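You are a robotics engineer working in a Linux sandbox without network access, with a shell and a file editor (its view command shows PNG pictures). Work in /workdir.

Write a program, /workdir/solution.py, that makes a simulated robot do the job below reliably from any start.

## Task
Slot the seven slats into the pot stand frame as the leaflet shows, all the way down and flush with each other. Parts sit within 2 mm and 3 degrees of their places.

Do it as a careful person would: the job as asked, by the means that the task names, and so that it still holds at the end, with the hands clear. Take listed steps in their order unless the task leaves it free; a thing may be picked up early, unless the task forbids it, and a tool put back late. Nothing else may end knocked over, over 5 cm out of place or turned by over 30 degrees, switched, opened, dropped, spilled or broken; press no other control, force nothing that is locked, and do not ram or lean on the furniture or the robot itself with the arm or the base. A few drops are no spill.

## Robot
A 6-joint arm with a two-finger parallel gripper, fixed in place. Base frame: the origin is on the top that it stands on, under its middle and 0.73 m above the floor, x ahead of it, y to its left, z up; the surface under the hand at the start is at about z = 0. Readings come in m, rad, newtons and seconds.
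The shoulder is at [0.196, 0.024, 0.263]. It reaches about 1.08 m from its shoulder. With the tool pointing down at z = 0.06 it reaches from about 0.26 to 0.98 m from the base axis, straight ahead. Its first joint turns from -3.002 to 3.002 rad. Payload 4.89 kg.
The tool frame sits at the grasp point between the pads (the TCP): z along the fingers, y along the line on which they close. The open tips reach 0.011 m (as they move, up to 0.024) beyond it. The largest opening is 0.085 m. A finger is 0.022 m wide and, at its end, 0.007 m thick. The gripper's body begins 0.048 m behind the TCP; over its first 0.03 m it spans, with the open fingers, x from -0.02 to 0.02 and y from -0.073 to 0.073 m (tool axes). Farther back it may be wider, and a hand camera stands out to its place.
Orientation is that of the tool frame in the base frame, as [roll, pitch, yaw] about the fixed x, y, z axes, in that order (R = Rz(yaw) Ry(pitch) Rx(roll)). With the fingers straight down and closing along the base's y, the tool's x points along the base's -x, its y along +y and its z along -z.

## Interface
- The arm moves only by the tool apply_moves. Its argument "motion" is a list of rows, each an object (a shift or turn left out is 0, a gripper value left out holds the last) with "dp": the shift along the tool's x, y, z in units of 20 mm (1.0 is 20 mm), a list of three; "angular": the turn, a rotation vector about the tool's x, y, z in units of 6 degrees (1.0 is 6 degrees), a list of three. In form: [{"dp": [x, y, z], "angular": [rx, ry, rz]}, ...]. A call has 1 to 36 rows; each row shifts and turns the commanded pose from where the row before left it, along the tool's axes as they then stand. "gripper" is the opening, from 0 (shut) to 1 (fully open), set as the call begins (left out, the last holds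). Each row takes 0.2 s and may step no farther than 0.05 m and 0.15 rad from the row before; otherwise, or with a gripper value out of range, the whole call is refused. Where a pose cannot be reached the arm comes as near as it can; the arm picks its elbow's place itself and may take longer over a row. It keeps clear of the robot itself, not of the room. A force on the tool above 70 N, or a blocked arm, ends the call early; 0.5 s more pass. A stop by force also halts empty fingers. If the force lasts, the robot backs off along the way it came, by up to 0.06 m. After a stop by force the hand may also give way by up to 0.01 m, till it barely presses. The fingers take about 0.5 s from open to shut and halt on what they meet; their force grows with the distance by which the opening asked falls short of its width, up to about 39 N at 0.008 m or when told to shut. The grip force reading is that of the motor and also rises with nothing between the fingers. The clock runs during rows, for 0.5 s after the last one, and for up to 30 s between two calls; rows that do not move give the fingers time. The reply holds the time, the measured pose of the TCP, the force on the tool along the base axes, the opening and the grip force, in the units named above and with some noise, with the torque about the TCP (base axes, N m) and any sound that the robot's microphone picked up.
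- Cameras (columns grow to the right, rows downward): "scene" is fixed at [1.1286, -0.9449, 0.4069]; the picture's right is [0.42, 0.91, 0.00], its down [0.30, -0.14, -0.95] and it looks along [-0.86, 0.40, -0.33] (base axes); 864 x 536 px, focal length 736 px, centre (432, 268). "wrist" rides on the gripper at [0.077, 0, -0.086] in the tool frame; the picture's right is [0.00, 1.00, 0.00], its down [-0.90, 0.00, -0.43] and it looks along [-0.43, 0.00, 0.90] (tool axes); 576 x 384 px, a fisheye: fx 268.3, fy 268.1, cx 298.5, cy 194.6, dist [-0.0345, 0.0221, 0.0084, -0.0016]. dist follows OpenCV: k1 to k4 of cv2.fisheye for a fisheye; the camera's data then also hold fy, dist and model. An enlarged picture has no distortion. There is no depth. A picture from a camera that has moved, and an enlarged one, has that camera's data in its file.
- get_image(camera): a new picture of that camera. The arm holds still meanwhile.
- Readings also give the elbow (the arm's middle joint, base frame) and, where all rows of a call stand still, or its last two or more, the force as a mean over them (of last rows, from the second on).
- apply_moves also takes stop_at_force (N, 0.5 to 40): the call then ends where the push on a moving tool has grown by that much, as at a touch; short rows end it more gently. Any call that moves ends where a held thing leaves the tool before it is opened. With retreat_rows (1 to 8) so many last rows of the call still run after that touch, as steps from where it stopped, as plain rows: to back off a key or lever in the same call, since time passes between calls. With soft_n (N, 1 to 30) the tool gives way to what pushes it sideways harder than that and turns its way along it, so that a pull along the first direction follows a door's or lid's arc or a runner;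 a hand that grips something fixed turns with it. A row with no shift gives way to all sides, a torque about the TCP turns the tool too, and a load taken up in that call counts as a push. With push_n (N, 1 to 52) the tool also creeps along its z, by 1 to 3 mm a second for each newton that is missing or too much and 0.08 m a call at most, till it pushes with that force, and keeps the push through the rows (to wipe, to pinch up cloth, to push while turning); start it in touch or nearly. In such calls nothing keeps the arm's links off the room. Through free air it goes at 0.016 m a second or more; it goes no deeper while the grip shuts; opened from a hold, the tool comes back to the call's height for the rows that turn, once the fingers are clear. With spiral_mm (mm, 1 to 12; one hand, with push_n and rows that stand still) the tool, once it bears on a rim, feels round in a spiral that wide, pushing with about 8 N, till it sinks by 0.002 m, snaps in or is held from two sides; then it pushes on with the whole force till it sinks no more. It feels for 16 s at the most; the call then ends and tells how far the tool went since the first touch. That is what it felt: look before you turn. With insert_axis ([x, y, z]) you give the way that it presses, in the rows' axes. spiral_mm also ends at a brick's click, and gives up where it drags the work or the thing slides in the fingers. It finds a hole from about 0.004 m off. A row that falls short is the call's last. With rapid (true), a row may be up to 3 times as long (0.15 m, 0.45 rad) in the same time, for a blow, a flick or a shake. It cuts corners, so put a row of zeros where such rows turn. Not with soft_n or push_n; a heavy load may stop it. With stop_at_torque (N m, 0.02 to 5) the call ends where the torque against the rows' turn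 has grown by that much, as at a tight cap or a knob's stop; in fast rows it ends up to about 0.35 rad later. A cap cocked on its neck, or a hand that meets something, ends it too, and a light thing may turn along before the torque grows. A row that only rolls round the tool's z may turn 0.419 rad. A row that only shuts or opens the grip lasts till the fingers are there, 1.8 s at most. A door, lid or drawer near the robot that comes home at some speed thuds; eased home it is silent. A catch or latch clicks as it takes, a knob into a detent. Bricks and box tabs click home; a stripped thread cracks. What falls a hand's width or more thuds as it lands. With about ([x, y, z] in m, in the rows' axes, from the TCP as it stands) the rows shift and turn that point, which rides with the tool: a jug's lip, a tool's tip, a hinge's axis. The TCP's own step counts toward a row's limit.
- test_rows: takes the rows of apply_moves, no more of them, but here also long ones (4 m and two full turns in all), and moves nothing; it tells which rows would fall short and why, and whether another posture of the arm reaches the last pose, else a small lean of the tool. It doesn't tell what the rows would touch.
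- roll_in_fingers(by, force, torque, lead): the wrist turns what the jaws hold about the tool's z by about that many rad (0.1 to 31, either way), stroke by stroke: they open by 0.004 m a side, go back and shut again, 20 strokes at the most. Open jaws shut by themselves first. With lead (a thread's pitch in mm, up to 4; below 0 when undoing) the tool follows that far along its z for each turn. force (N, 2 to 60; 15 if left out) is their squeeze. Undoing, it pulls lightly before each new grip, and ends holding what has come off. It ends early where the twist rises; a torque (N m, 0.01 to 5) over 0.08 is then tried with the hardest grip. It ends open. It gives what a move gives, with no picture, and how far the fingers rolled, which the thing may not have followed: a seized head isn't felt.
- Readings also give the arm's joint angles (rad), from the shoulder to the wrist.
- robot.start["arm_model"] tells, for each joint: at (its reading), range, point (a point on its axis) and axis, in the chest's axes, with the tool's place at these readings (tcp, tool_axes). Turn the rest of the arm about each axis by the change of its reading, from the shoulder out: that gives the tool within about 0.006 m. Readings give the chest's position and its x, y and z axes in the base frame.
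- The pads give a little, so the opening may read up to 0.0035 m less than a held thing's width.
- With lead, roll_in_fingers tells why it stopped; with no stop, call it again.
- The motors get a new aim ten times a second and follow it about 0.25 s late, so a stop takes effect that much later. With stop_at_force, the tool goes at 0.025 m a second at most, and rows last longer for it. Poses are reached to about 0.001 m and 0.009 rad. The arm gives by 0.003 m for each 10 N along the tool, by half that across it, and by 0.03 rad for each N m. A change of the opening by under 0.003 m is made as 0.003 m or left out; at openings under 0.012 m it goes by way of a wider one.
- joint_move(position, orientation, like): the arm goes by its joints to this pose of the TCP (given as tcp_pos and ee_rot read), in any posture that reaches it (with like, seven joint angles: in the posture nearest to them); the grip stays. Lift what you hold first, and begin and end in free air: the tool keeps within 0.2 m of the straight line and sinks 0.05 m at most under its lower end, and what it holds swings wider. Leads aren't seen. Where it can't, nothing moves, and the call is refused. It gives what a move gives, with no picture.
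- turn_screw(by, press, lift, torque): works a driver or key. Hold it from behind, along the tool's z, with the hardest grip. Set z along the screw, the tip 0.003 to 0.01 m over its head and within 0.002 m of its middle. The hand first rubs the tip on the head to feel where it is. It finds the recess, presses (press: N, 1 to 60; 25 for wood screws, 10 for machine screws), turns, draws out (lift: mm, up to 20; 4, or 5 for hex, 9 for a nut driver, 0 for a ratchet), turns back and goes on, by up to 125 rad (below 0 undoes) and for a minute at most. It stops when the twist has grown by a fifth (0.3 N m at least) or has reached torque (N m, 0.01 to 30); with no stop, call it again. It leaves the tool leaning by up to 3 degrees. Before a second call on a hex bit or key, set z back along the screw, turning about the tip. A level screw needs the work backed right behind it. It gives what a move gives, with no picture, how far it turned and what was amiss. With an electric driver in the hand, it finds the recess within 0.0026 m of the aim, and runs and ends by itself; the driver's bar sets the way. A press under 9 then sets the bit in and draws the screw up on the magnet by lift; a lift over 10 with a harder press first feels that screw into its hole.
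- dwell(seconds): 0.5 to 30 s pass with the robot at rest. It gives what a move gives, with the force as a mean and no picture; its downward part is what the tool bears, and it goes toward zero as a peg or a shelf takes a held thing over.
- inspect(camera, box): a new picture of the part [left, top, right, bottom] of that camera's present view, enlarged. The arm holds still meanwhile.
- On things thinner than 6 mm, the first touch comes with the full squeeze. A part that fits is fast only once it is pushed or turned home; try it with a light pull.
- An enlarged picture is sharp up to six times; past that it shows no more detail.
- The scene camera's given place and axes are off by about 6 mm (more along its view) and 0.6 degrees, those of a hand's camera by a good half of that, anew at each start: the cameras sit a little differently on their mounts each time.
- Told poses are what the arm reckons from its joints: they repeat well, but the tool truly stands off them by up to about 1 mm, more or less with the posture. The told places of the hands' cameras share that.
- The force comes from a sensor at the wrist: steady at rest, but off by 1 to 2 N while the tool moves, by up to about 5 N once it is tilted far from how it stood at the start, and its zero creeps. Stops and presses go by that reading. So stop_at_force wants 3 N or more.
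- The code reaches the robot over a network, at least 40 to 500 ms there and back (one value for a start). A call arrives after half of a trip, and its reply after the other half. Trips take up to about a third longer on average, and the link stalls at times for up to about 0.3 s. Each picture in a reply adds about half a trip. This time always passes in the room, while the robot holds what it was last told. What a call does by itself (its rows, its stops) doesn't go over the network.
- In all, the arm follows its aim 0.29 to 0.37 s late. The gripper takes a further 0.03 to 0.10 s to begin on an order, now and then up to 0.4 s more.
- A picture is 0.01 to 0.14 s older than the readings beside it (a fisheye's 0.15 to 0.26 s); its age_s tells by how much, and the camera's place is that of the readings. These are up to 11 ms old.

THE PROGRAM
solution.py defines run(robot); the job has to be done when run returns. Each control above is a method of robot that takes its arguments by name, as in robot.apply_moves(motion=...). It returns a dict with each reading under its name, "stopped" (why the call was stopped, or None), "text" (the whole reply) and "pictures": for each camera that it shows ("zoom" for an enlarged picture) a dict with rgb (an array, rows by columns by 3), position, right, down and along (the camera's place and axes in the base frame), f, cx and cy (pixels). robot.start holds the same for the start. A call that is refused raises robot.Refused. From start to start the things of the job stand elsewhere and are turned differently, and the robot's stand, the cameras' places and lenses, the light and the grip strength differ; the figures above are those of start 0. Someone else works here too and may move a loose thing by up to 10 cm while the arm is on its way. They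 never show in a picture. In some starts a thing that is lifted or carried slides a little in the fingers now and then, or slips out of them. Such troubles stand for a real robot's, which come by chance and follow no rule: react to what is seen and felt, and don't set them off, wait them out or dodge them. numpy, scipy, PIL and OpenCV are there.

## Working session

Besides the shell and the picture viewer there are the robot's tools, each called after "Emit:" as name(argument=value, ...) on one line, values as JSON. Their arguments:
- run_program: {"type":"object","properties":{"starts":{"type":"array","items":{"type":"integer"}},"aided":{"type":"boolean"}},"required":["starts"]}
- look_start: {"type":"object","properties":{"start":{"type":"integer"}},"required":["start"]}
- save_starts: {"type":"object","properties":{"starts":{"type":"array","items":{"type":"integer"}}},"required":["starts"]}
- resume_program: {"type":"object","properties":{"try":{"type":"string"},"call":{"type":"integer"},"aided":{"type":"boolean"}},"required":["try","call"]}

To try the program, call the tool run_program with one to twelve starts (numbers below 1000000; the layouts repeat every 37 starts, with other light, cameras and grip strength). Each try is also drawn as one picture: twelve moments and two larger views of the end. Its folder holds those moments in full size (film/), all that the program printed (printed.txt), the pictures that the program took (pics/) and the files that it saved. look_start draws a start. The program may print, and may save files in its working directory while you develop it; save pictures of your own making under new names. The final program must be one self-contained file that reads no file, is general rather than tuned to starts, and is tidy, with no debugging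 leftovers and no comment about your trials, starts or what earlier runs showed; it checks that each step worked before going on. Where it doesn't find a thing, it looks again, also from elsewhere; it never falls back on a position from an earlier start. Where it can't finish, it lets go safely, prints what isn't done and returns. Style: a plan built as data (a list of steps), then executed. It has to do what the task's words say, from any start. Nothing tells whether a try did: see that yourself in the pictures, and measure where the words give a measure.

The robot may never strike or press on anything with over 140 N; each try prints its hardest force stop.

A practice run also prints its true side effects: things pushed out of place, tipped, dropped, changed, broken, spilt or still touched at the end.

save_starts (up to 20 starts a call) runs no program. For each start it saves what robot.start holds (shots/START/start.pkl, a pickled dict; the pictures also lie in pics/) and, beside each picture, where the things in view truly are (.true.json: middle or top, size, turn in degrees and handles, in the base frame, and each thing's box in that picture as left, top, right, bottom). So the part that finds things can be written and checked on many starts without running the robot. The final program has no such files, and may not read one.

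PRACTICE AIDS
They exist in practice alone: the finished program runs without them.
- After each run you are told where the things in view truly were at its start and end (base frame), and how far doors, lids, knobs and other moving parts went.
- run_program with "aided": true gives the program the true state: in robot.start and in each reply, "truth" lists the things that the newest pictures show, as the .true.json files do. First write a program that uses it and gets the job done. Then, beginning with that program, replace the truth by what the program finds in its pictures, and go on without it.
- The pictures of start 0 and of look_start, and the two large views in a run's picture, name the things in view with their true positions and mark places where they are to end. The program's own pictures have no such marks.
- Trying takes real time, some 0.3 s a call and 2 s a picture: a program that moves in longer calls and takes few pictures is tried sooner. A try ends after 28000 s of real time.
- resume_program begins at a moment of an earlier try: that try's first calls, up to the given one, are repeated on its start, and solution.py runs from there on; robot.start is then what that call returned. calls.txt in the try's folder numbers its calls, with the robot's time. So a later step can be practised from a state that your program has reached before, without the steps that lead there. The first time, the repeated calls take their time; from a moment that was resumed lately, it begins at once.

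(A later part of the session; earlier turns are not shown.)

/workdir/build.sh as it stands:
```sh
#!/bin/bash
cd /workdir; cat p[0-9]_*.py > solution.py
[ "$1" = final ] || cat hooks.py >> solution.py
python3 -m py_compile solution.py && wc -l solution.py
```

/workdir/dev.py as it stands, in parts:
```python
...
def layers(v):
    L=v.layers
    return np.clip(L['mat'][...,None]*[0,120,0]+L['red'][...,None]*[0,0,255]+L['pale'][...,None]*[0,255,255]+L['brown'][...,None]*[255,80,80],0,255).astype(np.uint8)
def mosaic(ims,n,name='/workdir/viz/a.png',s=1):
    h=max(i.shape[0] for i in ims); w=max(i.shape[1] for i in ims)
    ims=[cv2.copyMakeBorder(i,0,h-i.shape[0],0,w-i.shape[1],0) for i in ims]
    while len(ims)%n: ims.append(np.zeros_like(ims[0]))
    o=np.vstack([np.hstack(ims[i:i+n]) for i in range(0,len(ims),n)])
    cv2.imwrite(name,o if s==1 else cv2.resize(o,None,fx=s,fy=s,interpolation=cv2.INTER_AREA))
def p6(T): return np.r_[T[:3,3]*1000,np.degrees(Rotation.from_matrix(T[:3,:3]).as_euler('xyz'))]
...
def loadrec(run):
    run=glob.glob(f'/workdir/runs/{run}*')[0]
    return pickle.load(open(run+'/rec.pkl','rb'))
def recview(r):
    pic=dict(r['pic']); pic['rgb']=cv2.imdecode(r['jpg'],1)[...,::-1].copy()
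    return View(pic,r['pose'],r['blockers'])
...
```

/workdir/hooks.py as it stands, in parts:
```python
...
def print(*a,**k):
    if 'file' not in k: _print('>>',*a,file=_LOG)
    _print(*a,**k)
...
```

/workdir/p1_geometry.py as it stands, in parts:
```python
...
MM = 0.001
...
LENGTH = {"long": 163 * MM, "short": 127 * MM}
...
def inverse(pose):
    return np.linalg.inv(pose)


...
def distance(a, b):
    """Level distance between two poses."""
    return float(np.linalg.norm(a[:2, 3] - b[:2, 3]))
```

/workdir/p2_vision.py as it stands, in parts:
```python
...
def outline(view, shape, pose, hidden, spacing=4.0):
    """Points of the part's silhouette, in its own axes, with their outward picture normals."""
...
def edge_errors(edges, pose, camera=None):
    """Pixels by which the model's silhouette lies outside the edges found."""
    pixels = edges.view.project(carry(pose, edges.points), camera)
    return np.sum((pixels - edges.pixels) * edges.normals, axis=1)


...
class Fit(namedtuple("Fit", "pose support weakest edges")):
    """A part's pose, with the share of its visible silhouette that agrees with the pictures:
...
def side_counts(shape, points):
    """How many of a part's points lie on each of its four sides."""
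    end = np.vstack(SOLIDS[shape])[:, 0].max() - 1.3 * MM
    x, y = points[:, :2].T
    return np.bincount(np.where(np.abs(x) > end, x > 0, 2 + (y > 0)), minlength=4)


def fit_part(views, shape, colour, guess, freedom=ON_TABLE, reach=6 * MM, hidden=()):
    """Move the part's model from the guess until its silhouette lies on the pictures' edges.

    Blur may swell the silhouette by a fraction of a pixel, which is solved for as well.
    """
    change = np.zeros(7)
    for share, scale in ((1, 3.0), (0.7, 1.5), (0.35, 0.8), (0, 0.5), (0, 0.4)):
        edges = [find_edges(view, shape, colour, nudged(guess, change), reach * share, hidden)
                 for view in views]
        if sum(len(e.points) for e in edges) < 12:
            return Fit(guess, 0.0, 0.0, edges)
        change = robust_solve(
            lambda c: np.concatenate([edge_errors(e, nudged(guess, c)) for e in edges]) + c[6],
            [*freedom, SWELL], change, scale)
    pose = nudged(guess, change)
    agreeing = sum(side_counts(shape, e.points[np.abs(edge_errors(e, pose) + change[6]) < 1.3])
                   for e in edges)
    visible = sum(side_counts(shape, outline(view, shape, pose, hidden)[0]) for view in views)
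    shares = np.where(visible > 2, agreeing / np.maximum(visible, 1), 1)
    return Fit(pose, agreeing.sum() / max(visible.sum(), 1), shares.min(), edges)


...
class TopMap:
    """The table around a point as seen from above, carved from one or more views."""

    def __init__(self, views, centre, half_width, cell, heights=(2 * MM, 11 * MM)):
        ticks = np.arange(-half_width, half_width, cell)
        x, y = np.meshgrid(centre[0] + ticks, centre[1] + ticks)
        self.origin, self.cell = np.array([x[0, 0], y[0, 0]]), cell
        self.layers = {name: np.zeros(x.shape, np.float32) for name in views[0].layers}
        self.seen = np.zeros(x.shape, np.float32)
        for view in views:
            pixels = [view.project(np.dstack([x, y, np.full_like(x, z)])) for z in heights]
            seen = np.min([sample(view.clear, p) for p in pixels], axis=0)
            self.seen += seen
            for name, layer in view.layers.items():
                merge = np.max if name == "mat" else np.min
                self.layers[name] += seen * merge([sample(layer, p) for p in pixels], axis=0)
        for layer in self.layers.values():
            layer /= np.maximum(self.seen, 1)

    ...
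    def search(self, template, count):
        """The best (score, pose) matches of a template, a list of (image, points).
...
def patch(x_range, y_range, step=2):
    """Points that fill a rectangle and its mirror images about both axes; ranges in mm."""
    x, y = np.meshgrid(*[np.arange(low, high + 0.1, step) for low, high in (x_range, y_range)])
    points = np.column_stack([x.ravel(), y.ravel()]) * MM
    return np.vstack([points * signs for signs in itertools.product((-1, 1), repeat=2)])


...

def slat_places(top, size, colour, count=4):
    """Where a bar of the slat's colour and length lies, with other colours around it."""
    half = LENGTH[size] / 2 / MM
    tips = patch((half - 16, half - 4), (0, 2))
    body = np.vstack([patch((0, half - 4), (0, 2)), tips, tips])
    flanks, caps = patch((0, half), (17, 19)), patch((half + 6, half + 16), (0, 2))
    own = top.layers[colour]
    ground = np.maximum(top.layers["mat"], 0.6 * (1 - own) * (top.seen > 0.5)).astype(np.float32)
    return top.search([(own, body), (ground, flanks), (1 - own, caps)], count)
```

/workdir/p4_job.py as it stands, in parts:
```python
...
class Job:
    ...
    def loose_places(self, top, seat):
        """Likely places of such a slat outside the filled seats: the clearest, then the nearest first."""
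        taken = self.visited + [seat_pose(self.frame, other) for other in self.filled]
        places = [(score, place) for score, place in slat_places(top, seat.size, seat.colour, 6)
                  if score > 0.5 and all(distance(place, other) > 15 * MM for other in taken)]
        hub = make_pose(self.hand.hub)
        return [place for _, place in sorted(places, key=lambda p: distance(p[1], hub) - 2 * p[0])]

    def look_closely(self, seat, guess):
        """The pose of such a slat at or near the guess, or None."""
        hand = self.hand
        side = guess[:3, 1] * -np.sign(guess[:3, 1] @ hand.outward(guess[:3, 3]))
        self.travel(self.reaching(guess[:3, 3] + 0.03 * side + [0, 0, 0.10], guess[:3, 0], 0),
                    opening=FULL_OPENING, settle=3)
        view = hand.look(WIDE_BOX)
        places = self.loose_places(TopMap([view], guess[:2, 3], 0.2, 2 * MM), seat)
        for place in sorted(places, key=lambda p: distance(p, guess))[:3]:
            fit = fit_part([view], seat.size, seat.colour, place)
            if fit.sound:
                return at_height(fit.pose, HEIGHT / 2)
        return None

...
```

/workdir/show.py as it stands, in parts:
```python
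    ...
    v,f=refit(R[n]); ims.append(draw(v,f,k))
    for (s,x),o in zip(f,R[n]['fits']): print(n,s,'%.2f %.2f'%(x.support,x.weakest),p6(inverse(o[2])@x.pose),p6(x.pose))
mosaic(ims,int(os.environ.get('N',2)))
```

View /workdir/viz/a.png

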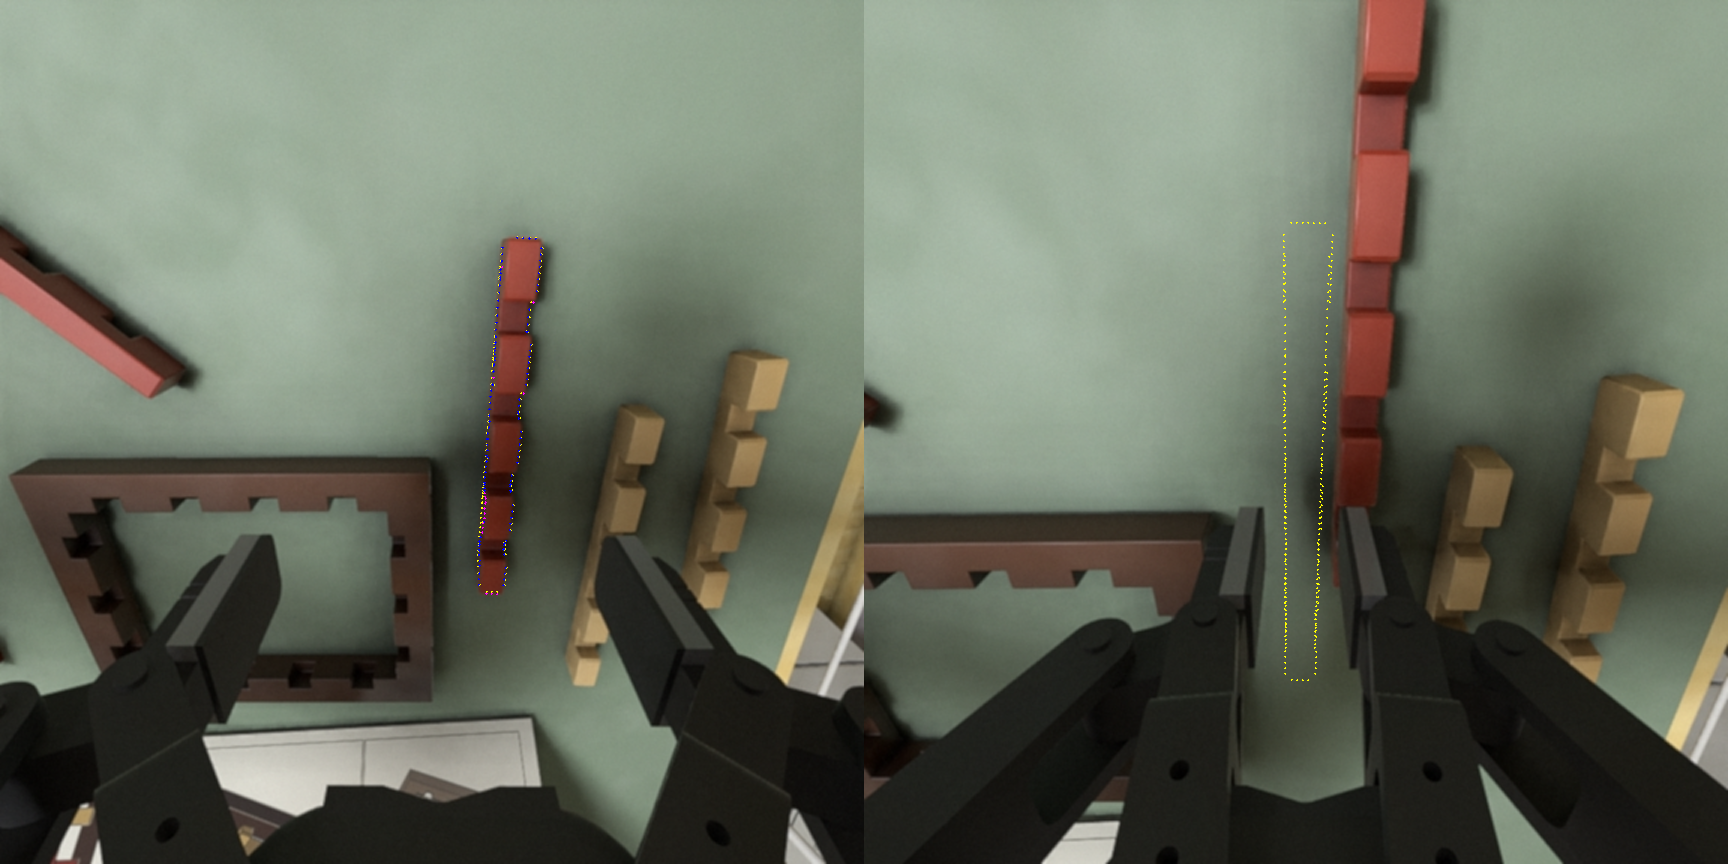

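```bash
cd /workdir && ls runs/00[4678]*/pics | head -80; python3 - <<'EOF'
from dev import *
import PIL.Image as I
for f in sorted(glob.glob('runs/00[46]*/pics/*zoom*.png')): print(f,I.open(f).size, json.load(open(f.replace('.png','.json'))).get('f'))
EOF
```

```text
runs/004_start0/pics:
000_scene.json
000_scene.png
000_wrist.json
000_wrist.png
001_zoom.json
001_zoom.png
002_zoom.json
002_zoom.png
003_zoom.json
003_zoom.png
004_zoom.json
004_zoom.png
008_wrist.json
008_wrist.png
009_zoom.json
009_zoom.png
010_zoom.json
010_zoom.png
011_zoom.json
011_zoom.png

runs/006_start0/pics:
000_scene.json
000_scene.png
000_wrist.json
000_wrist.png

runs/007_start1/pics:
000_scene.json
000_scene.png
000_wrist.json
000_wrist.png
003_wrist.json
003_wrist.png
007_wrist.json
007_wrist.png
008_zoom.json
008_zoom.png
012_wrist.json
012_wrist.png
013_zoom.json
013_zoom.png
017_wrist.json
017_wrist.png
018_zoom.json
018_zoom.png
022_wrist.json
022_wrist.png
023_zoom.json
023_zoom.png
027_wrist.json
027_wrist.png
028_zoom.json
028_zoom.png
031_wrist.json
031_wrist.png
032_zoom.json
032_zoom.png
037_zoom.json
037_zoom.png
040_zoom.json
040_zoom.png
047_zoom.json
047_zoom.png
048_wrist.json
048_wrist.png
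053_zoom.json
053_zoom.png
056_zoom.json
056_zoom.png
063_zoom.json
063_zoom.png
064_wrist.json
064_wrist.png

runs/007_start3/pics:
000_scene.json
000_scene.png
000_wrist.json
runs/004_start0/pics/001_zoom.png (864, 536) 1315.6
runs/004_start0/pics/002_zoom.png (864, 536) 3180.9
runs/004_start0/pics/003_zoom.png (864, 536) 4241.2
runs/004_start0/pics/004_zoom.png (864, 536) 4385.2
runs/004_start0/pics/009_zoom.png (576, 576) 392.3
runs/004_start0/pics/010_zoom.png (576, 576) 1436.8
runs/004_start0/pics/011_zoom.png (576, 576) 1333.9
```

```bash
cd /workdir && python3 - <<'EOF'
from dev import *
ims=[cv2.imread(f'runs/004_start0/pics/{n}_zoom.png') for n in ('003','004','010','011')]
mosaic(ims,2)
EOF
```

```text
(no output)
```

View /workdir/viz/a.png

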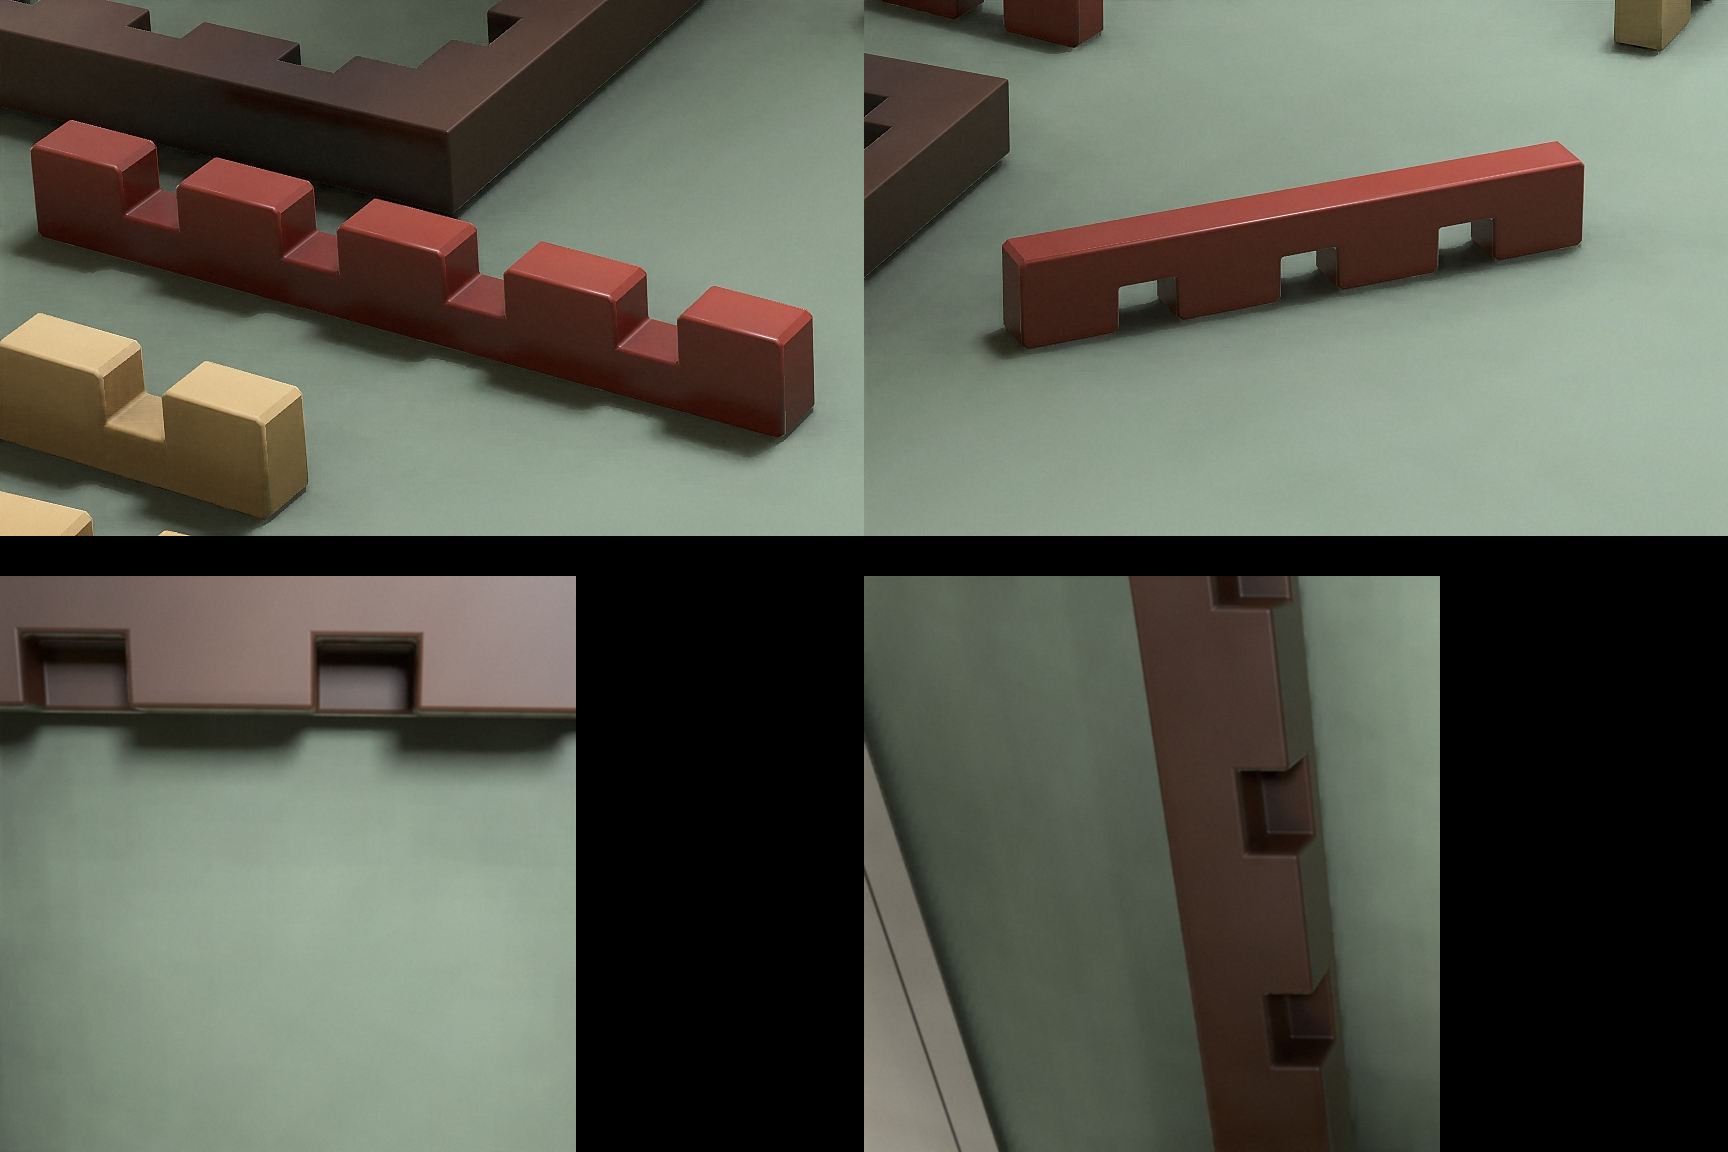

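```bash
cd /workdir && cat > t6.py <<'EOF'
from dev import *
R=loadrec(sys.argv[1])
for n,r in enumerate(R):
    for s,c,g,a,k,pose,sup in r['fits']:
        if s=='frame' or sup<0.7: continue
        v=recview(r); f=fit_part([v],s,c,g,*a,**k); e=f.edges[0]; er=edge_errors(e,f.pose)
        end=LENGTH[s]/2-1.3*MM; x,y=e.points[:,:2].T; cls=np.where(abs(x)>end,x>0,2+(y>0))
        near=(inverse(f.pose)@v.pose)[0,3]>0
        o=[1,0] if near else [0,1]
        print(n,r['who'],s,c,'%.2f %.2f'%(f.support,f.weakest),'z %.1f'%(f.pose[2,3]*1e3),'near',er[cls==o[0]].round(1),'far',er[cls==o[1]].round(1),'sides %.2f %.2f'%(np.median(er[cls==2]),np.median(er[cls==3])))
EOF
python3 t6.py 010; python3 t6.py 009
```

```text
9 look_closely long red 0.91 0.50 z 10.0 near [0.3 0.5 0.6 0.6] far [-1.5 -1.5 -1.5 -0.4  0.1  0.8] sides 0.59 0.64
17 look_closely long red 0.95 0.50 z 10.2 near [0.4 0.4 0.4 0.5] far [-1.4 -1.4 -1.3 -0.3  0.   0.6] sides 0.46 0.49
18 pick long red 0.99 0.98 z 11.2 near [-0.1 -0.1 -0.1 -0.1 -0.1 -0.1 -0. ] far [-0.2 -0.2 -0.3 -0.2] sides -0.01 0.04
19 sight_seat long red 0.78 0.67 z 44.6 near [0.1 0.1 0.1 0.1 0.2 0.2 0.2 0.2 0.2] far [0.1 0.1 0.2 0.1] sides 0.09 0.15
23 pick long pale 0.84 0.00 z 10.3 near [-0.9 -0.9 -0.9 -0.9 -0.8 -0.8 -0.8] far [] sides -1.05 -0.93
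37 pick long pale 0.83 0.00 z 10.3 near [-0.9 -0.9 -0.8 -0.9 -0.9 -0.7 -0.7] far [] sides -1.06 -0.89
46 pick long pale 0.75 0.00 z 10.7 near [-0.9 -1.  -1.  -1.  -1.  -1.  -0.9] far [] sides -1.04 -1.09
11 insert long red 0.78 0.00 z 16.1 near [] far [ 1.8 -0.1 -0.6 -0.7] sides -0.52 -0.58
14 insert long pale 0.79 0.78 z 20.0 near [-0.5 -0.6 -0.5 -0.3 -0.2 -0.2 -0.2] far [-0.4 -0.4 -0.4 -0.3] sides -0.46 -0.44
15 pick long pale 0.94 0.67 z 10.3 near [-0.  -0.1 -0.  -0. ] far [-1.3 -1.4 -1.3 -0.2 -0.1  0.3] sides 0.02 -0.05
16 insert long pale 0.80 0.74 z 44.0 near [-0.4 -0.5 -0.5 -0.4 -0.4 -0.4 -0.4 -0.5 -0.4] far [] sides -0.69 -0.53
17 insert long pale 0.83 0.71 z 43.6 near [-0.2 -0.3 -0.2 -0.2 -0.2 -0.3 -0.2 -0.2] far [] sides -0.44 -0.36
18 insert long pale 0.83 0.72 z 42.9 near [-0.2 -0.2 -0.2 -0.2 -0.2 -0.2 -0.2 -0.2] far [] sides -0.37 -0.23
19 insert long pale 1.00 0.99 z 21.4 near [-0.2 -0.2 -0.3 -0.3 -0.3] far [-0.2 -0.3 -0.3] sides -0.24 -0.25
20 pick short pale 0.85 0.69 z 10.4 near [ 0.4 -0.   0.   0.1 -0. ] far [ 0.5  0.3  0.1 -0.6 -0.5 -0.5] sides 0.08 0.16
21 insert short pale 0.72 0.69 z 44.5 near [ 0.6 -0.5 -0.3 -0.2 -0.  -0.1 -0.1  0.1] far [-0.2 -0.3 -0.2 -0.1 -0.1] sides -0.18 -0.15
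22 insert short pale 0.71 0.67 z 43.8 near [ 0.7 -0.4 -0.2 -0.1  0.1 -0.   0.   0.1] far [-0.3 -0.1 -0.  -0.1  0.1] sides -0.09 -0.07
23 insert short pale 0.78 0.70 z 23.2 near [-0.3 -0.2 -0.3 -0.3 -0.3] far [-0.3 -0.4 -0.3 -0.3] sides -0.31 -0.29
```

```bash
cd /workdir && python3 - <<'EOF'
s=open('p2_vision.py').read()
old=s[s.index('def slat_places'):]
new='''def slat_places(top, size, colour, count=4):
    """Where a bar of the slat's colour and length lies, with other colours around it."""
    half = LENGTH[size] / 2 / MM
    own = top.layers[colour]
    ground = np.maximum(top.layers["mat"], 0.7 * (1 - own) * (top.seen > 0.5)).astype(np.float32)
    template = [(own, patch((0, half - 4), (0, 2))), (ground, patch((0, half), (17, 19)))]
    for image, points in ((own, patch((half - 18, half - 4), (0, 2))), (1 - own, patch((half + 5, half + 17), (0, 2)))):
        template += [(image, points[points[:, 0] * side > 0]) for side in (-1, 1)]
    return top.search(template, count)


'''
s=s.replace(old,new)
s=s.replace('''    agreeing = sum(side_counts(shape, e.points[np.abs(edge_errors(e, pose) + change[6]) < 1.3])
                   for e in edges)
    visible = sum(side_counts(shape, outline(view, shape, pose, hidden)[0]) for view in views)
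    shares = np.where(visible > 2, agreeing / np.maximum(visible, 1), 1)
    return Fit(pose, agreeing.sum() / max(visible.sum(), 1), shares.min(), edges)
''','''    points = np.vstack([e.points for e in edges])
    errors = np.abs(np.concatenate([edge_errors(e, pose) for e in edges]) + change[6])
    visible = sum(side_counts(shape, outline(view, shape, pose, hidden)[0]) for view in views)
    shares = np.where(visible > 2, side_counts(shape, points[errors < 2.6]) / np.maximum(visible, 1), 1)
    return Fit(pose, np.sum(errors < 1.3) / max(visible.sum(), 1), shares.min(), edges)
''')
open('p2_vision.py','w').write(s)
EOF
cat > t7.py <<'EOF'
from dev import *
R=loadrec('010')
vs=[recview(R[n]) for n in (2,3,8)]
t=time.time(); top=TopMap(vs,(0.314,-0.728),0.46,2*MM); print(time.time()-t)
def show(top):
  for s in('long','short'):
    for c in('red','pale'):
        t=time.time(); o=slat_places(top,s,c,5); print(s,c,[(round(x,2),*[int(x) for x in p6(p)[[0,1,5]]]) for x,p in o],round(time.time()-t,1))
show(top)
for n in(9,21):
    v=recview(R[n]); show(TopMap([v],R[n]['tool'][:2,3],0.2,2*MM))
EOF
python3 t7.py
```

```text
0.1813068389892578
long red [(0.94, 465, -768, 39), (0.05, 480, -756, 36), (0.04, 320, -562, 0), (0.04, 451, -779, 44), (0.03, 113, -671, 48)] 1.9
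long pale [(0.92, 447, -855, 39), (0.92, 502, -877, 44), (0.35, 143, -476, 151), (0.35, 60, -513, 63), (0.33, 494, -849, 15)] 1.9
short red [(0.95, 200, -596, 36), (0.88, 396, -574, 88), (0.65, 451, -781, 36), (0.6, 480, -758, 44), (0.08, 465, -770, 31)] 3.7
short pale [(0.93, 271, -391, 132), (0.88, 167, -476, 144), (0.8, 437, -867, 31), (0.75, 492, -889, 36), (0.69, 516, -867, 51)] 4.0
long red [(0.99, 460, -771, 39), (0.13, 474, -759, 36), (0.05, 446, -783, 44), (0.0, 430, -693, 127), (0.0, 386, -651, 91)] 0.8
long pale [(0.34, 452, -853, 36), (0.14, 464, -875, 15), (0.13, 484, -857, 15), (0.08, 440, -775, 123), (0.07, 456, -765, 139)] 0.8
short red [(0.65, 448, -783, 36), (0.51, 474, -761, 44), (0.18, 486, -747, 36), (0.12, 432, -793, 44), (0.0, 456, -765, 39)] 0.7
short pale [(0.81, 516, -865, 48), (0.26, 462, -845, 31), (0.22, 494, -859, 75), (0.15, 446, -855, 44), (0.12, 452, -889, 3)] 0.7
long red [(0.0, 364, -485, 127), (0.0, 338, -525, 176), (0.0, 396, -471, 100), (0.0, 378, -467, 112), (0.0, 344, -543, 168)] 0.8
long pale [(0.16, 218, -441, 28), (0.16, 198, -417, 48), (0.13, 246, -471, 19), (0.13, 236, -455, 63), (0.1, 186, -403, 39)] 0.8
short red [(0.0, 382, -493, 115), (0.0, 352, -533, 176), (0.0, 404, -487, 96), (0.0, 362, -493, 139), (0.0, 368, -513, 139)] 0.7
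short pale [(0.96, 276, -407, 127), (0.84, 174, -489, 139), (0.13, 270, -389, 132), (0.12, 160, -477, 127), (0.09, 292, -419, 123)] 0.7
```

```bash
cd /workdir && sed -i 's/heights=(2 \* MM, 11 \* MM)/heights=(2 * MM, 8 * MM)/' p2_vision.py && python3 t7.py
```

```text
0.14982819557189941
long red [(0.97, 465, -768, 39), (0.08, 480, -756, 36), (0.05, 451, -779, 44), (0.04, 320, -559, 0), (0.03, 115, -669, 48)] 2.0
long pale [(0.84, 447, -855, 39), (0.84, 500, -879, 48), (0.41, 39, -401, 139), (0.35, 145, -476, 156), (0.34, 478, -873, 67)] 1.9
short red [(0.94, 200, -596, 36), (0.86, 394, -574, 88), (0.64, 480, -758, 44), (0.6, 453, -781, 36), (0.11, 494, -746, 31)] 3.5
short pale [(0.9, 271, -387, 132), (0.87, 167, -476, 144), (0.69, 437, -869, 31), (0.68, 492, -891, 36), (0.65, 518, -867, 51)] 3.5
long red [(0.84, 458, -771, 39), (0.14, 472, -759, 36), (0.06, 446, -785, 36), (0.0, 384, -649, 91), (0.0, 422, -773, 19)] 0.7
long pale [(0.43, 450, -853, 36), (0.15, 464, -877, 15), (0.14, 438, -781, 120), (0.14, 450, -767, 135), (0.13, 484, -859, 15)] 0.7
short red [(0.65, 446, -785, 36), (0.56, 474, -761, 44), (0.19, 486, -747, 36), (0.13, 430, -795, 44), (0.11, 460, -773, 31)] 0.6
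short pale [(0.83, 518, -865, 48), (0.29, 464, -843, 31), (0.25, 494, -859, 75), (0.18, 440, -859, 44), (0.15, 450, -791, 120)] 0.6
long red [(0.0, 382, -477, 112), (0.0, 366, -491, 127), (0.0, 356, -475, 132), (0.0, 402, -471, 88), (0.0, 342, -537, 176)] 0.7
long pale [(0.18, 280, -405, 127), (0.17, 212, -437, 31), (0.16, 198, -417, 48), (0.16, 226, -449, 56), (0.14, 240, -467, 24)] 0.7
short red [(0.0, 356, -545, 171), (0.0, 368, -497, 139), (0.0, 392, -489, 108), (0.0, 358, -527, 176), (0.0, 414, -493, 75)] 0.6
short pale [(0.89, 174, -491, 139), (0.85, 278, -405, 132), (0.22, 158, -479, 127), (0.17, 286, -423, 132), (0.13, 264, -393, 123)] 0.5
```

```bash
cd /workdir && sed -i 's/heights=(2 \* MM, 8 \* MM)/heights=(2 * MM, 11 * MM)/' p2_vision.py && python3 - <<'EOF'
s=open('p4_job.py').read()
s=s.replace("key=lambda p: distance(p[1], hub) - 2 * p[0])]","key=lambda p: 0.5 * distance(p[1], hub) / 2 - p[0])]").replace("0.5 * distance(p[1], hub) / 2","distance(p[1], hub) / 4")
s=s.replace("if score > 0.5 and all(","if score > 0.4 and all(")
s=s.replace('''            fit = fit_part([view], seat.size, seat.colour, place)
            if fit.sound:''','''            fit = fit_part([view], seat.size, seat.colour, place, reach=9 * MM)
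            if fit.sound and fit.support > 0.7:''')
open('p4_job.py','w').write(s)
EOF
./build.sh
```

```text
980 solution.py
```

Emit:
run_program(starts=[0,1,2,13], aided=true)

```text
start 0: the program ran to its end; ended at 328 s after 143 calls; force stops 0; side effects: lattice short2 is still touched; picture: runs/011_start0/film.png
truly, at the start (base frame, m): pot stand frame middle [0.314, -0.728, 0.01], turned 131.0 degrees; long pale slat middle [0.449, -0.855, 0.01], turned -141.0 degrees; long red slat middle [0.463, -0.767, 0.01], turned -141.0 degrees; long pale slat middle [0.5, -0.878, 0.01], turned -136.0 degrees; short red slat middle [0.205, -0.599, 0.01], turned 34.0 degrees; short pale slat middle [0.172, -0.481, 0.01], turned 140.0 degrees; short pale slat middle [0.278, -0.401, 0.01], turned -51.0 degrees; short red slat middle [0.394, -0.578, 0.01], turned 87.0 degrees; yellow network plug middle [0.099, -0.458, 0.007], turned -135.0 degrees; blue network plug middle [0.181, -0.362, 0.007], turned -135.0 degrees; pot stand leaflet middle [0.115, -0.842, 0.133], turned 136.0 degrees; black round plug middle [0.075, -0.316, 0.007], turned -135.0 degrees
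truly, at the end (base frame, m): pot stand frame middle [0.315, -0.728, 0.01], turned 131.0 degrees; long pale slat middle [0.288, -0.752, 0.018], turned -49.0 degrees; long red slat middle [0.315, -0.728, 0.018], turned -49.0 degrees; long pale slat middle [0.342, -0.705, 0.018], turned -49.0 degrees; short red slat middle [0.205, -0.599, 0.01], turned 34.0 degrees; short pale slat middle [0.172, -0.481, 0.01], turned 140.0 degrees; short pale slat middle [0.303, -0.716, 0.042], turned -139.0 degrees; short red slat middle [0.394, -0.578, 0.01], turned 87.0 degrees; pot stand leaflet middle [0.115, -0.842, 0.133], turned 136.0 degrees; yellow network plug middle [0.099, -0.458, 0.007], turned -135.0 degrees; blue network plug middle [0.181, -0.362, 0.007], turned -135.0 degrees
miss [ 0.76  0.46 -0.51  0.76 -0.05 -0.37]
miss [-0.2   0.1   0.19 -0.2  -0.41  0.33]
miss [ 0.91 -0.78 -0.94  0.91  0.17 -0.15]
miss [-0.82  0.84  0.39 -0.82  0.17  0.53]
miss [-0.68 -0.81  0.16 -0.69 -0.18 -0.84]
miss [ 1.2   0.5   0.13  1.19 -0.34  0.59]
miss [-0.53 -0.02  0.66 -0.54  0.61 -0.34]
above 12.460467386598534
miss [ 0.39 -0.36 -0.33  0.39 -0.99  0.51]
miss [ 0.28 -0.28  0.    0.28 -0.9   0.19]
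miss [-0.52  0.14 -0.9  -0.52  0.82 -0.71]
miss [-0.25  0.96 -0.2  -0.25  0.34 -0.01]
miss [ 0.42 -0.41  0.84  0.42 -0.05  0.54]
above 1.3938950195728772
proud -0.4000000000000045
seen Seat(size='long', colour='red', offset=0) 1.0 1.0
miss [-0.07 -0.2  -0.52 -0.07  0.1  -0.28]
above 10.399597300413042
miss [-0.71  0.49  1.02 -0.71 -0.75  0.82]
miss [ 0.25  0.13 -0.28  0.25  0.35 -0.48]
above 0.7180715015165408
proud -0.4000000000000045
seen Seat(size='long', colour='pale', offset=0.036000000000000004) 1.0 1.0
miss [ 0.14  0.01 -0.26  0.14  0.33 -0.68]
above 0.4325582859087788
proud -0.5000000000000073
seen Seat(size='long', colour='pale', offset=-0.036000000000000004) 1.0 1.0
miss [ 0.05  0.43 -0.27  0.04 -0.4  -0.71]
miss [ 0.08 -0.39 -0.37  0.07 -0.08 -0.42]
above 11.004572740094538
miss [-0.2   0.17  0.29 -0.2   0.08 -0.64]
above 11.724778356532818
miss [-0.32  0.21  0.26 -0.32  0.25  0.02]
above 19.13724386040202
miss [ 0.05 -0.07  0.64  0.05  0.07  0.39]
above 18.516235635502426
miss [0.06 0.32 0.08 0.06 0.47 0.  ]
miss [-0.46 -1.2   0.08 -0.46 -1.06  0.  ]
miss [0.06 0.32 0.08 0.06 0.47 0.  ]
miss [0.23 1.35 0.67 0.23 0.36 1.22]
miss [-0.43 -0.8   0.08 -0.43 -0.53  0.  ]
miss [ 0.55 -0.59 -0.42  0.55 -0.32 -0.5 ]
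above 18.739339342086893
miss [-0.38 -0.22  0.19 -0.38  0.02 -0.02]
above 19.586448599003774
TROUBLE place [Seat(size='short', colour='pale', offset=0.018000000000000002)] the slat does not go into its pockets

start 1: the program ran to its end; ended at 490 s after 216 calls; force stops 0; side effects: none; picture: runs/011_start1/film.png
truly, at the start (base frame, m): pot stand frame middle [0.246, -0.618, 0.01], turned -126.0 degrees; long pale slat middle [0.34, -0.745, 0.01], turned -150.0 degrees; long red slat middle [0.481, -0.639, 0.01], turned -171.0 degrees; long pale slat middle [0.475, -0.767, 0.01], turned -134.0 degrees; short red slat middle [0.28, -0.343, 0.01], turned 143.0 degrees; short pale slat middle [0.534, -0.501, 0.01], turned 110.0 degrees; short pale slat middle [0.185, -0.436, 0.01], turned -143.0 degrees; short red slat middle [0.162, -0.521, 0.01], turned -138.0 degrees
truly, at the end (base frame, m): pot stand frame middle [0.246, -0.617, 0.01], turned -125.0 degrees; long pale slat middle [0.216, -0.597, 0.018], turned -125.0 degrees; long red slat middle [0.246, -0.617, 0.018], turned 55.0 degrees; long pale slat middle [0.275, -0.638, 0.018], turned -125.0 degrees; short red slat middle [0.277, -0.573, 0.018], turned 145.0 degrees; short pale slat middle [0.235, -0.632, 0.018], turned 145.0 degrees; short pale slat middle [0.256, -0.603, 0.018], turned -35.0 degrees; short red slat middle [0.215, -0.661, 0.018], turned -35.0 degrees; pot stand leaflet middle [0.111, -0.795, 0.133], turned 135.0 degrees; yellow network plug middle [0.063, -0.352, 0.007], turned -135.0 degrees; blue network plug middle [0.145, -0.256, 0.007], turned -135.0 degrees
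8 -0.04 -0.52 -1.08  0.52 -0.46]
miss [ 0.58 -0.31 -0.12  0.58  0.24  0.75]
above 0.6041438300552447
proud -0.30000000000000165
seen Seat(size='long', colour='pale', offset=0.036000000000000004) 1.0 1.0
miss [-0.07  0.19  0.85 -0.08  0.85 -0.06]
miss [ 0.    0.68 -0.82 -0.    0.04  0.22]
miss [ 0.55  0.09 -1.12  0.54 -0.56 -0.08]
miss [ 0.14 -0.64  0.85  0.14  0.02 -0.06]
miss [-0.27  0.29  0.65 -0.27  0.96 -0.26]
miss [ 0.66 -0.08 -0.22  0.66 -0.72  0.82]
miss [-0.85  0.21 -0.85 -0.85 -0.44 -0.95]
above 10.89624047116185
miss [ 0.34 -0.35  0.13  0.34  0.38  0.35]
miss [ 0.34 -0.35  0.13  0.34  0.38  0.35]
above 0.2370536109278093
proud -0.09999999999999593
seen Seat(size='long', colour='pale', offset=-0.036000000000000004) 1.0 1.0
miss [ 0.34 -0.11  0.6   0.34  0.08  0.28]
above 7.942566437533025
proud -0.09999999999999593
seen Seat(size='short', colour='pale', offset=0.018000000000000002) 1.0 1.0
miss [-0.09 -0.3   0.7  -0.1  -0.11 -0.41]
above 10.644233648384985
miss [-0.34  0.18  0.25 -0.35 -0.54  1.08]
miss [ 0.39 -0.22 -0.52  0.38  0.33 -0.59]
above 8.747556239593852
proud -6.938893903907228e-15
seen Seat(size='short', colour='pale', offset=-0.018000000000000002) 1.0 1.0
miss [0.06 0.38 0.93 0.06 0.08 0.71]
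miss [ 0.08  0.28 -0.22  0.08 -0.16  0.07]
above 18.32633923515301
miss [-0.1  -0.07 -0.82 -0.1   0.42 -0.47]
miss [ 0.24 -0.43  0.83  0.24 -0.95 -0.35]
miss [ 1.11  0.29 -0.02  1.11  0.78  0.33]
miss [-0.68 -0.2  -0.08 -0.69 -0.85  0.4 ]
miss [-0.04 -0.06 -0.83 -0.04  0.43 -0.86]
above 11.454780226411613
miss [-0.13 -0.03  0.21 -0.14 -0.75 -0.35]
miss [-0.14 -0.15  0.18 -0.14  0.16 -0.12]
above 18.036797151017275
miss [-0.22  0.02 -0.27 -0.22  0.06  0.  ]
above 8.167177181629429
proud -0.20000000000000573
seen Seat(size='short', colour='red', offset=0.054000000000000006) 1.0 1.0
miss [ 0.01  0.03  0.41  0.01 -0.12  0.53]
above 9.174468604705218
proud -0.20000000000000573
seen Seat(size='short', colour='red', offset=-0.054000000000000006) 1.0 1.0
seen Seat(size='long', colour='red', offset=0) 1.0 1.0
seen Seat(size='long', colour='pale', offset=0.036000000000000004) 1.0 1.0
seen Seat(size='long', colour='pale', offset=-0.036000000000000004) 1.0 1.0
seen Seat(size='short', colour='pale', offset=0.018000000000000002) 1.0 1.0
seen Seat(size='short', colour='pale', offset=-0.018000000000000002) 1.0 1.0
seen Seat(size='short', colour='red', offset=0.054000000000000006) 1.0 1.0
seen Seat(size='short', colour='red', offset=-0.054000000000000006) 1.0 1.0

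start 2: the program ran to its end; ended at 448 s after 242 calls; force stops 0; side effects: lattice short3 is still touched; picture: runs/011_start2/film.png
truly, at the start (base frame, m): pot stand frame middle [0.3, -0.673, 0.01], turned -39.0 degrees; long pale slat middle [0.449, -0.842, 0.01], turned 48.0 degrees; long red slat middle [0.429, -0.731, 0.01], turned -136.0 degrees; long pale slat middle [0.611, -0.722, 0.01], turned -120.0 degrees; short red slat middle [0.243, -0.461, 0.01], turned 43.0 degrees; short pale slat middle [0.413, -0.549, 0.01], turned 61.0 degrees; short pale slat middle [0.245, -0.372, 0.01], turned -142.0 degrees; short red slat middle [0.269, -0.494, 0.01], turned 34.0 degrees; blue network plug middle [0.145, -0.326, 0.007], turned -135.0 degrees
truly, at the end (base frame, m): pot stand frame middle [0.299, -0.672, 0.01], turned -39.0 degrees; long pale slat middle [0.276, -0.7, 0.018], turned 141.0 degrees; long red slat middle [0.299, -0.672, 0.018], turned -39.0 degrees; long pale slat middle [0.322, -0.644, 0.018], turned -39.0 degrees; short red slat middle [0.258, -0.638, 0.018], turned 51.0 degrees; short pale slat middle [0.313, -0.683, 0.018], turned 51.0 degrees; short pale slat middle [0.285, -0.661, 0.018], turned -129.0 degrees; short red slat middle [0.342, -0.708, 0.044], turned 51.0 degrees; pot stand leaflet middle [0.093, -0.773, 0.133], turned 134.0 degrees; yellow network plug middle [0.063, -0.422, 0.007], turned -135.0 degrees; blue network plug middle [0.145, -0.326, 0.007], turned -135.0 degrees
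truly, parts that move: safe three key slides from 0 (shut) to 2 (open) mm: -0 at the start, -0 to -0 on the way, -0 at the end; safe two key slides from 0 (shut) to 2 (open) mm: -0 at the start, -0 to -0 on the way, -0 at the end; safe one key slides from 0 (shut) to 2 (open) mm: -0 at the start, -0 to -0 on the way, -0 at the end; safe six key slides from 0 (shut) to 2 (open) mm: -0 at the start, -0 to -0 on the way, -0 at the end; safe five key slides from 0 (shut) to 2 (open) mm: -0 at the start, -0 to -0 on the way, -0 at the end; safe four key slides from 0 (shut) to 2 (open) mm: -0 at the start, -0 to -0 on the way, -0 at the end; safe nine key slides from 0 (shut) to 2 (open) mm: -0 at the start, -0 to -0 on the way, -0 at the end; guest safe door turns from 0 (shut) to 92 (open) degrees: 0 at the start, 0 to 0 on the way, 0 at the end
7  0.91 -0.3 ]
miss [-0.38 -0.4   0.55 -0.38 -0.77  0.5 ]
miss [ 0.51 -0.06  0.45  0.51 -0.42  0.4 ]
above 0.6228320148216442
proud -0.5000000000000073
seen Seat(size='long', colour='pale', offset=-0.036000000000000004) 1.0 1.0
miss [-0.3   0.1  -0.02 -0.31  0.84  0.37]
miss [ 0.08 -0.14  0.23  0.08 -0.52  0.12]
miss [ 0.8   0.3  -0.32  0.79 -0.1   0.07]
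above 9.57543282009649
proud -0.3000000000000086
seen Seat(size='short', colour='pale', offset=0.018000000000000002) 1.0 1.0
miss [ 0.04 -0.03 -0.42  0.04 -0.03 -0.41]
above 17.488571101906945
miss [0.03 0.12 0.21 0.03 0.04 0.15]
above 17.577796583757785
miss [-0.3   0.18  0.15 -0.3   0.07  0.29]
above 11.11830808518115
miss [-0.1   0.55  0.53 -0.1   0.21 -0.02]
miss [-0.42 -0.61 -0.02 -0.42  0.17  0.32]
miss [ 0.46  0.61  0.14  0.46  0.26 -0.03]
miss [-0.5   0.21  0.04 -0.5  -0.14 -0.13]
above 18.95162573947902
miss [-1.05  0.47 -0.06 -1.05  0.3  -0.32]
miss [ 0.2   0.21 -0.16  0.2   0.03 -0.42]
above 9.407327133651124
proud -0.5000000000000004
seen Seat(size='short', colour='pale', offset=-0.018000000000000002) 1.0 1.0
miss [-0.67 -0.33  1.   -0.67  0.06  0.54]
above 10.175084344961709
proud -0.3999999999999976
seen Seat(size='short', colour='red', offset=0.054000000000000006) 1.0 1.0
miss [-0.34  0.23 -0.36 -0.34  0.68 -0.14]
miss [ 0.09 -0.48  0.11  0.09 -1.05 -0.82]
miss [ 0.07 -0.26 -0.01  0.07  0.31  0.72]
above 12.152756189303934
miss [-0.12 -0.47  0.87 -0.12  0.26  0.53]
miss [-0.87  1.16 -0.23 -0.87  0.75 -0.57]
miss [ 0.87 -0.25  0.12  0.87 -0.66  0.28]
miss [-0.22 -0.04  0.17 -0.22  0.69 -0.17]
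miss [ 0.28 -0.23  0.17  0.28 -0.64 -0.17]
miss [ 0.07  0.65 -0.75  0.06  0.23  0.56]
miss [ 0.21 -0.72 -0.03  0.21  0.01 -0.37]
miss [-0.14  0.56 -0.13 -0.14  0.28 -0.47]
above 11.998956432785906
miss [ 0.08 -0.61  0.5   0.08 -0.24  0.3 ]
miss [-0.2   0.2  -0.5  -0.2   0.57 -0.7 ]
miss [ 0.26 -0.49  0.35  0.26 -1.02  0.65]
miss [0.02 0.74 0.25 0.02 0.21 0.55]
miss [-0.12  0.22 -1.05 -0.12  0.85 -0.75]
miss [ 0.24 -0.41  0.39  0.24 -0.94 -0.2 ]
miss [0.17 0.18 0.35 0.16 0.83 0.26]
miss [-0.73  0.28 -0.05 -0.74 -0.24  0.25]
above 12.905878099335073
miss [ 0.51 -0.35  0.03  0.51 -0.39  0.42]
miss [ 0.43 -0.14  0.18  0.43 -0.16  0.06]
above 18.318532742058192
miss [-0.32 -0.07 -0.33 -0.32 -0.23 -0.27]
above 12.299125261012698
miss [-0.26 -0.35  0.14 -0.26 -0.27 -0.03]
above 18.85333100599411
TROUBLE place [Seat(size='short', colour='red', offset=-0.054000000000000006)] the slat does not go into its pockets

start 13: the program ran to its end; ended at 520 s after 264 calls; force stops 0; side effects: none; picture: runs/011_start13/film.png
truly, at the start (base frame, m): pot stand frame middle [0.381, -0.733, 0.01], turned 140.0 degrees; long pale slat middle [0.547, -0.851, 0.01], turned 45.0 degrees; long red slat middle [0.48, -0.819, 0.01], turned -130.0 degrees; long pale slat middle [0.552, -0.901, 0.01], turned -142.0 degrees; short red slat middle [0.186, -0.614, 0.01], turned 137.0 degrees; short pale slat middle [0.431, -0.547, 0.01], turned -33.0 degrees; short pale slat middle [0.299, -0.552, 0.01], turned -54.0 degrees; short red slat middle [0.553, -0.67, 0.01], turned -165.0 degrees; blue network plug middle [0.216, -0.397, 0.007], turned -135.0 degrees; black round plug middle [0.111, -0.351, 0.007], turned -135.0 degrees; white usb plug middle [0.053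, -0.353, 0.007], turned -135.0 degrees; yellow network plug middle [0.134, -0.493, 0.007], turned -135.0 degrees
truly, at the end (base frame, m): pot stand frame middle [0.382, -0.733, 0.01], turned 140.0 degrees; long pale slat middle [0.359, -0.76, 0.018], turned 140.0 degrees; long red slat middle [0.382, -0.733, 0.018], turned -40.0 degrees; long pale slat middle [0.405, -0.705, 0.018], turned -40.0 degrees; short red slat middle [0.341, -0.698, 0.018], turned 50.0 degrees; short pale slat middle [0.368, -0.721, 0.018], turned -130.0 degrees; short pale slat middle [0.396, -0.744, 0.018], turned -130.0 degrees; short red slat middle [0.423, -0.768, 0.018], turned 50.0 degrees; pot stand leaflet middle [0.232, -0.933, 0.133], turned 143.0 degrees; yellow network plug middle [0.134, -0.493, 0.007], turned -135.0 degrees; blue network plug middle [0.216, -0.397, 0.007], turned -135.0 degrees
6220950616198
miss [ 0.16 -0.5   1.37  0.15 -0.82  0.3 ]
miss [-0.25  0.08 -0.61 -0.25 -0.41  0.27]
above 8.532036255226298
miss [ 0.55  0.28 -0.21  0.55 -0.31 -0.27]
above 0.560149822129815
proud -0.3999999999999976
seen Seat(size='long', colour='pale', offset=0.036000000000000004) 1.0 1.0
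miss [ 0.   -0.09  0.74  0.    0.76  0.14]
miss [ 0.11  0.74 -0.95  0.11  0.06 -0.4 ]
miss [ 0.13 -0.08  0.44  0.13  0.45 -0.16]
above 1.0288116567295085
proud -0.3999999999999976
seen Seat(size='long', colour='pale', offset=-0.036000000000000004) 1.0 1.0
miss [ 0.27 -0.51 -1.09  0.26 -0.51 -0.04]
miss [-0.45  0.3   1.06 -0.45  0.43  0.59]
miss [ 0.95  0.03  0.06  0.95  0.16 -0.41]
miss [-0.49  0.56 -0.88 -0.49  0.31 -0.45]
miss [-0.09 -0.41  1.16 -0.09 -0.41  0.69]
above 18.027253045080972
miss [ 0.35 -0.44 -0.29  0.34  0.78 -0.48]
miss [-0.35 -0.15  0.74 -0.35 -0.97  0.29]
miss [0.77 0.1  0.24 0.76 0.43 0.8 ]
above 17.62092316577237
miss [-0.03 -0.34  0.11 -0.03  0.19 -0.32]
above 9.594102610920384
proud -0.5999999999999963
seen Seat(size='short', colour='pale', offset=0.018000000000000002) 1.0 1.0
miss [-0.07 -0.22 -0.1  -0.07 -0.14 -0.76]
above 9.068965844398456
proud -0.5000000000000004
seen Seat(size='short', colour='pale', offset=-0.018000000000000002) 1.0 1.0
TROUBLE place [Seat(size='short', colour='red', offset=0.054000000000000006)] the slat slipped out of the fingers
miss [-0.09 -0.19 -0.1  -0.09 -0.37 -0.56]
miss [ 0.1  -0.06 -0.53  0.1  -0.24 -0.1 ]
above 9.984077489283457
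proud -0.3000000000000086
seen Seat(size='short', colour='red', offset=0.054000000000000006) 1.0 1.0
miss [0.17 0.77 0.36 0.17 0.39 0.8 ]
miss [-0.54  0.55 -0.44 -0.55  0.17 -0.63]
miss [ 0.76 -0.43  0.57  0.75  0.33  0.37]
above 11.264558599698004
miss [-0.04 -0.16 -0.75 -0.04  0.02 -0.14]
above 11.636321250810134
miss [0.13 0.27 0.38 0.13 0.3  0.3 ]
above 8.34303646302413
proud -0.4000000000000045
seen Seat(size='short', colour='red', offset=-0.054000000000000006) 1.0 1.0
seen Seat(size='long', colour='red', offset=0) 1.0 1.0
seen Seat(size='long', colour='pale', offset=0.036000000000000004) 1.0 1.0
seen Seat(size='long', colour='pale', offset=-0.036000000000000004) 0.9687996 1.0
seen Seat(size='short', colour='pale', offset=0.018000000000000002) 0.96722126 1.0
seen Seat(size='short', colour='pale', offset=-0.018000000000000002) 1.0 1.0
seen Seat(size='short', colour='red', offset=0.054000000000000006) 1.0 1.0
seen Seat(size='short', colour='red', offset=-0.054000000000000006) 1.0 1.0
```

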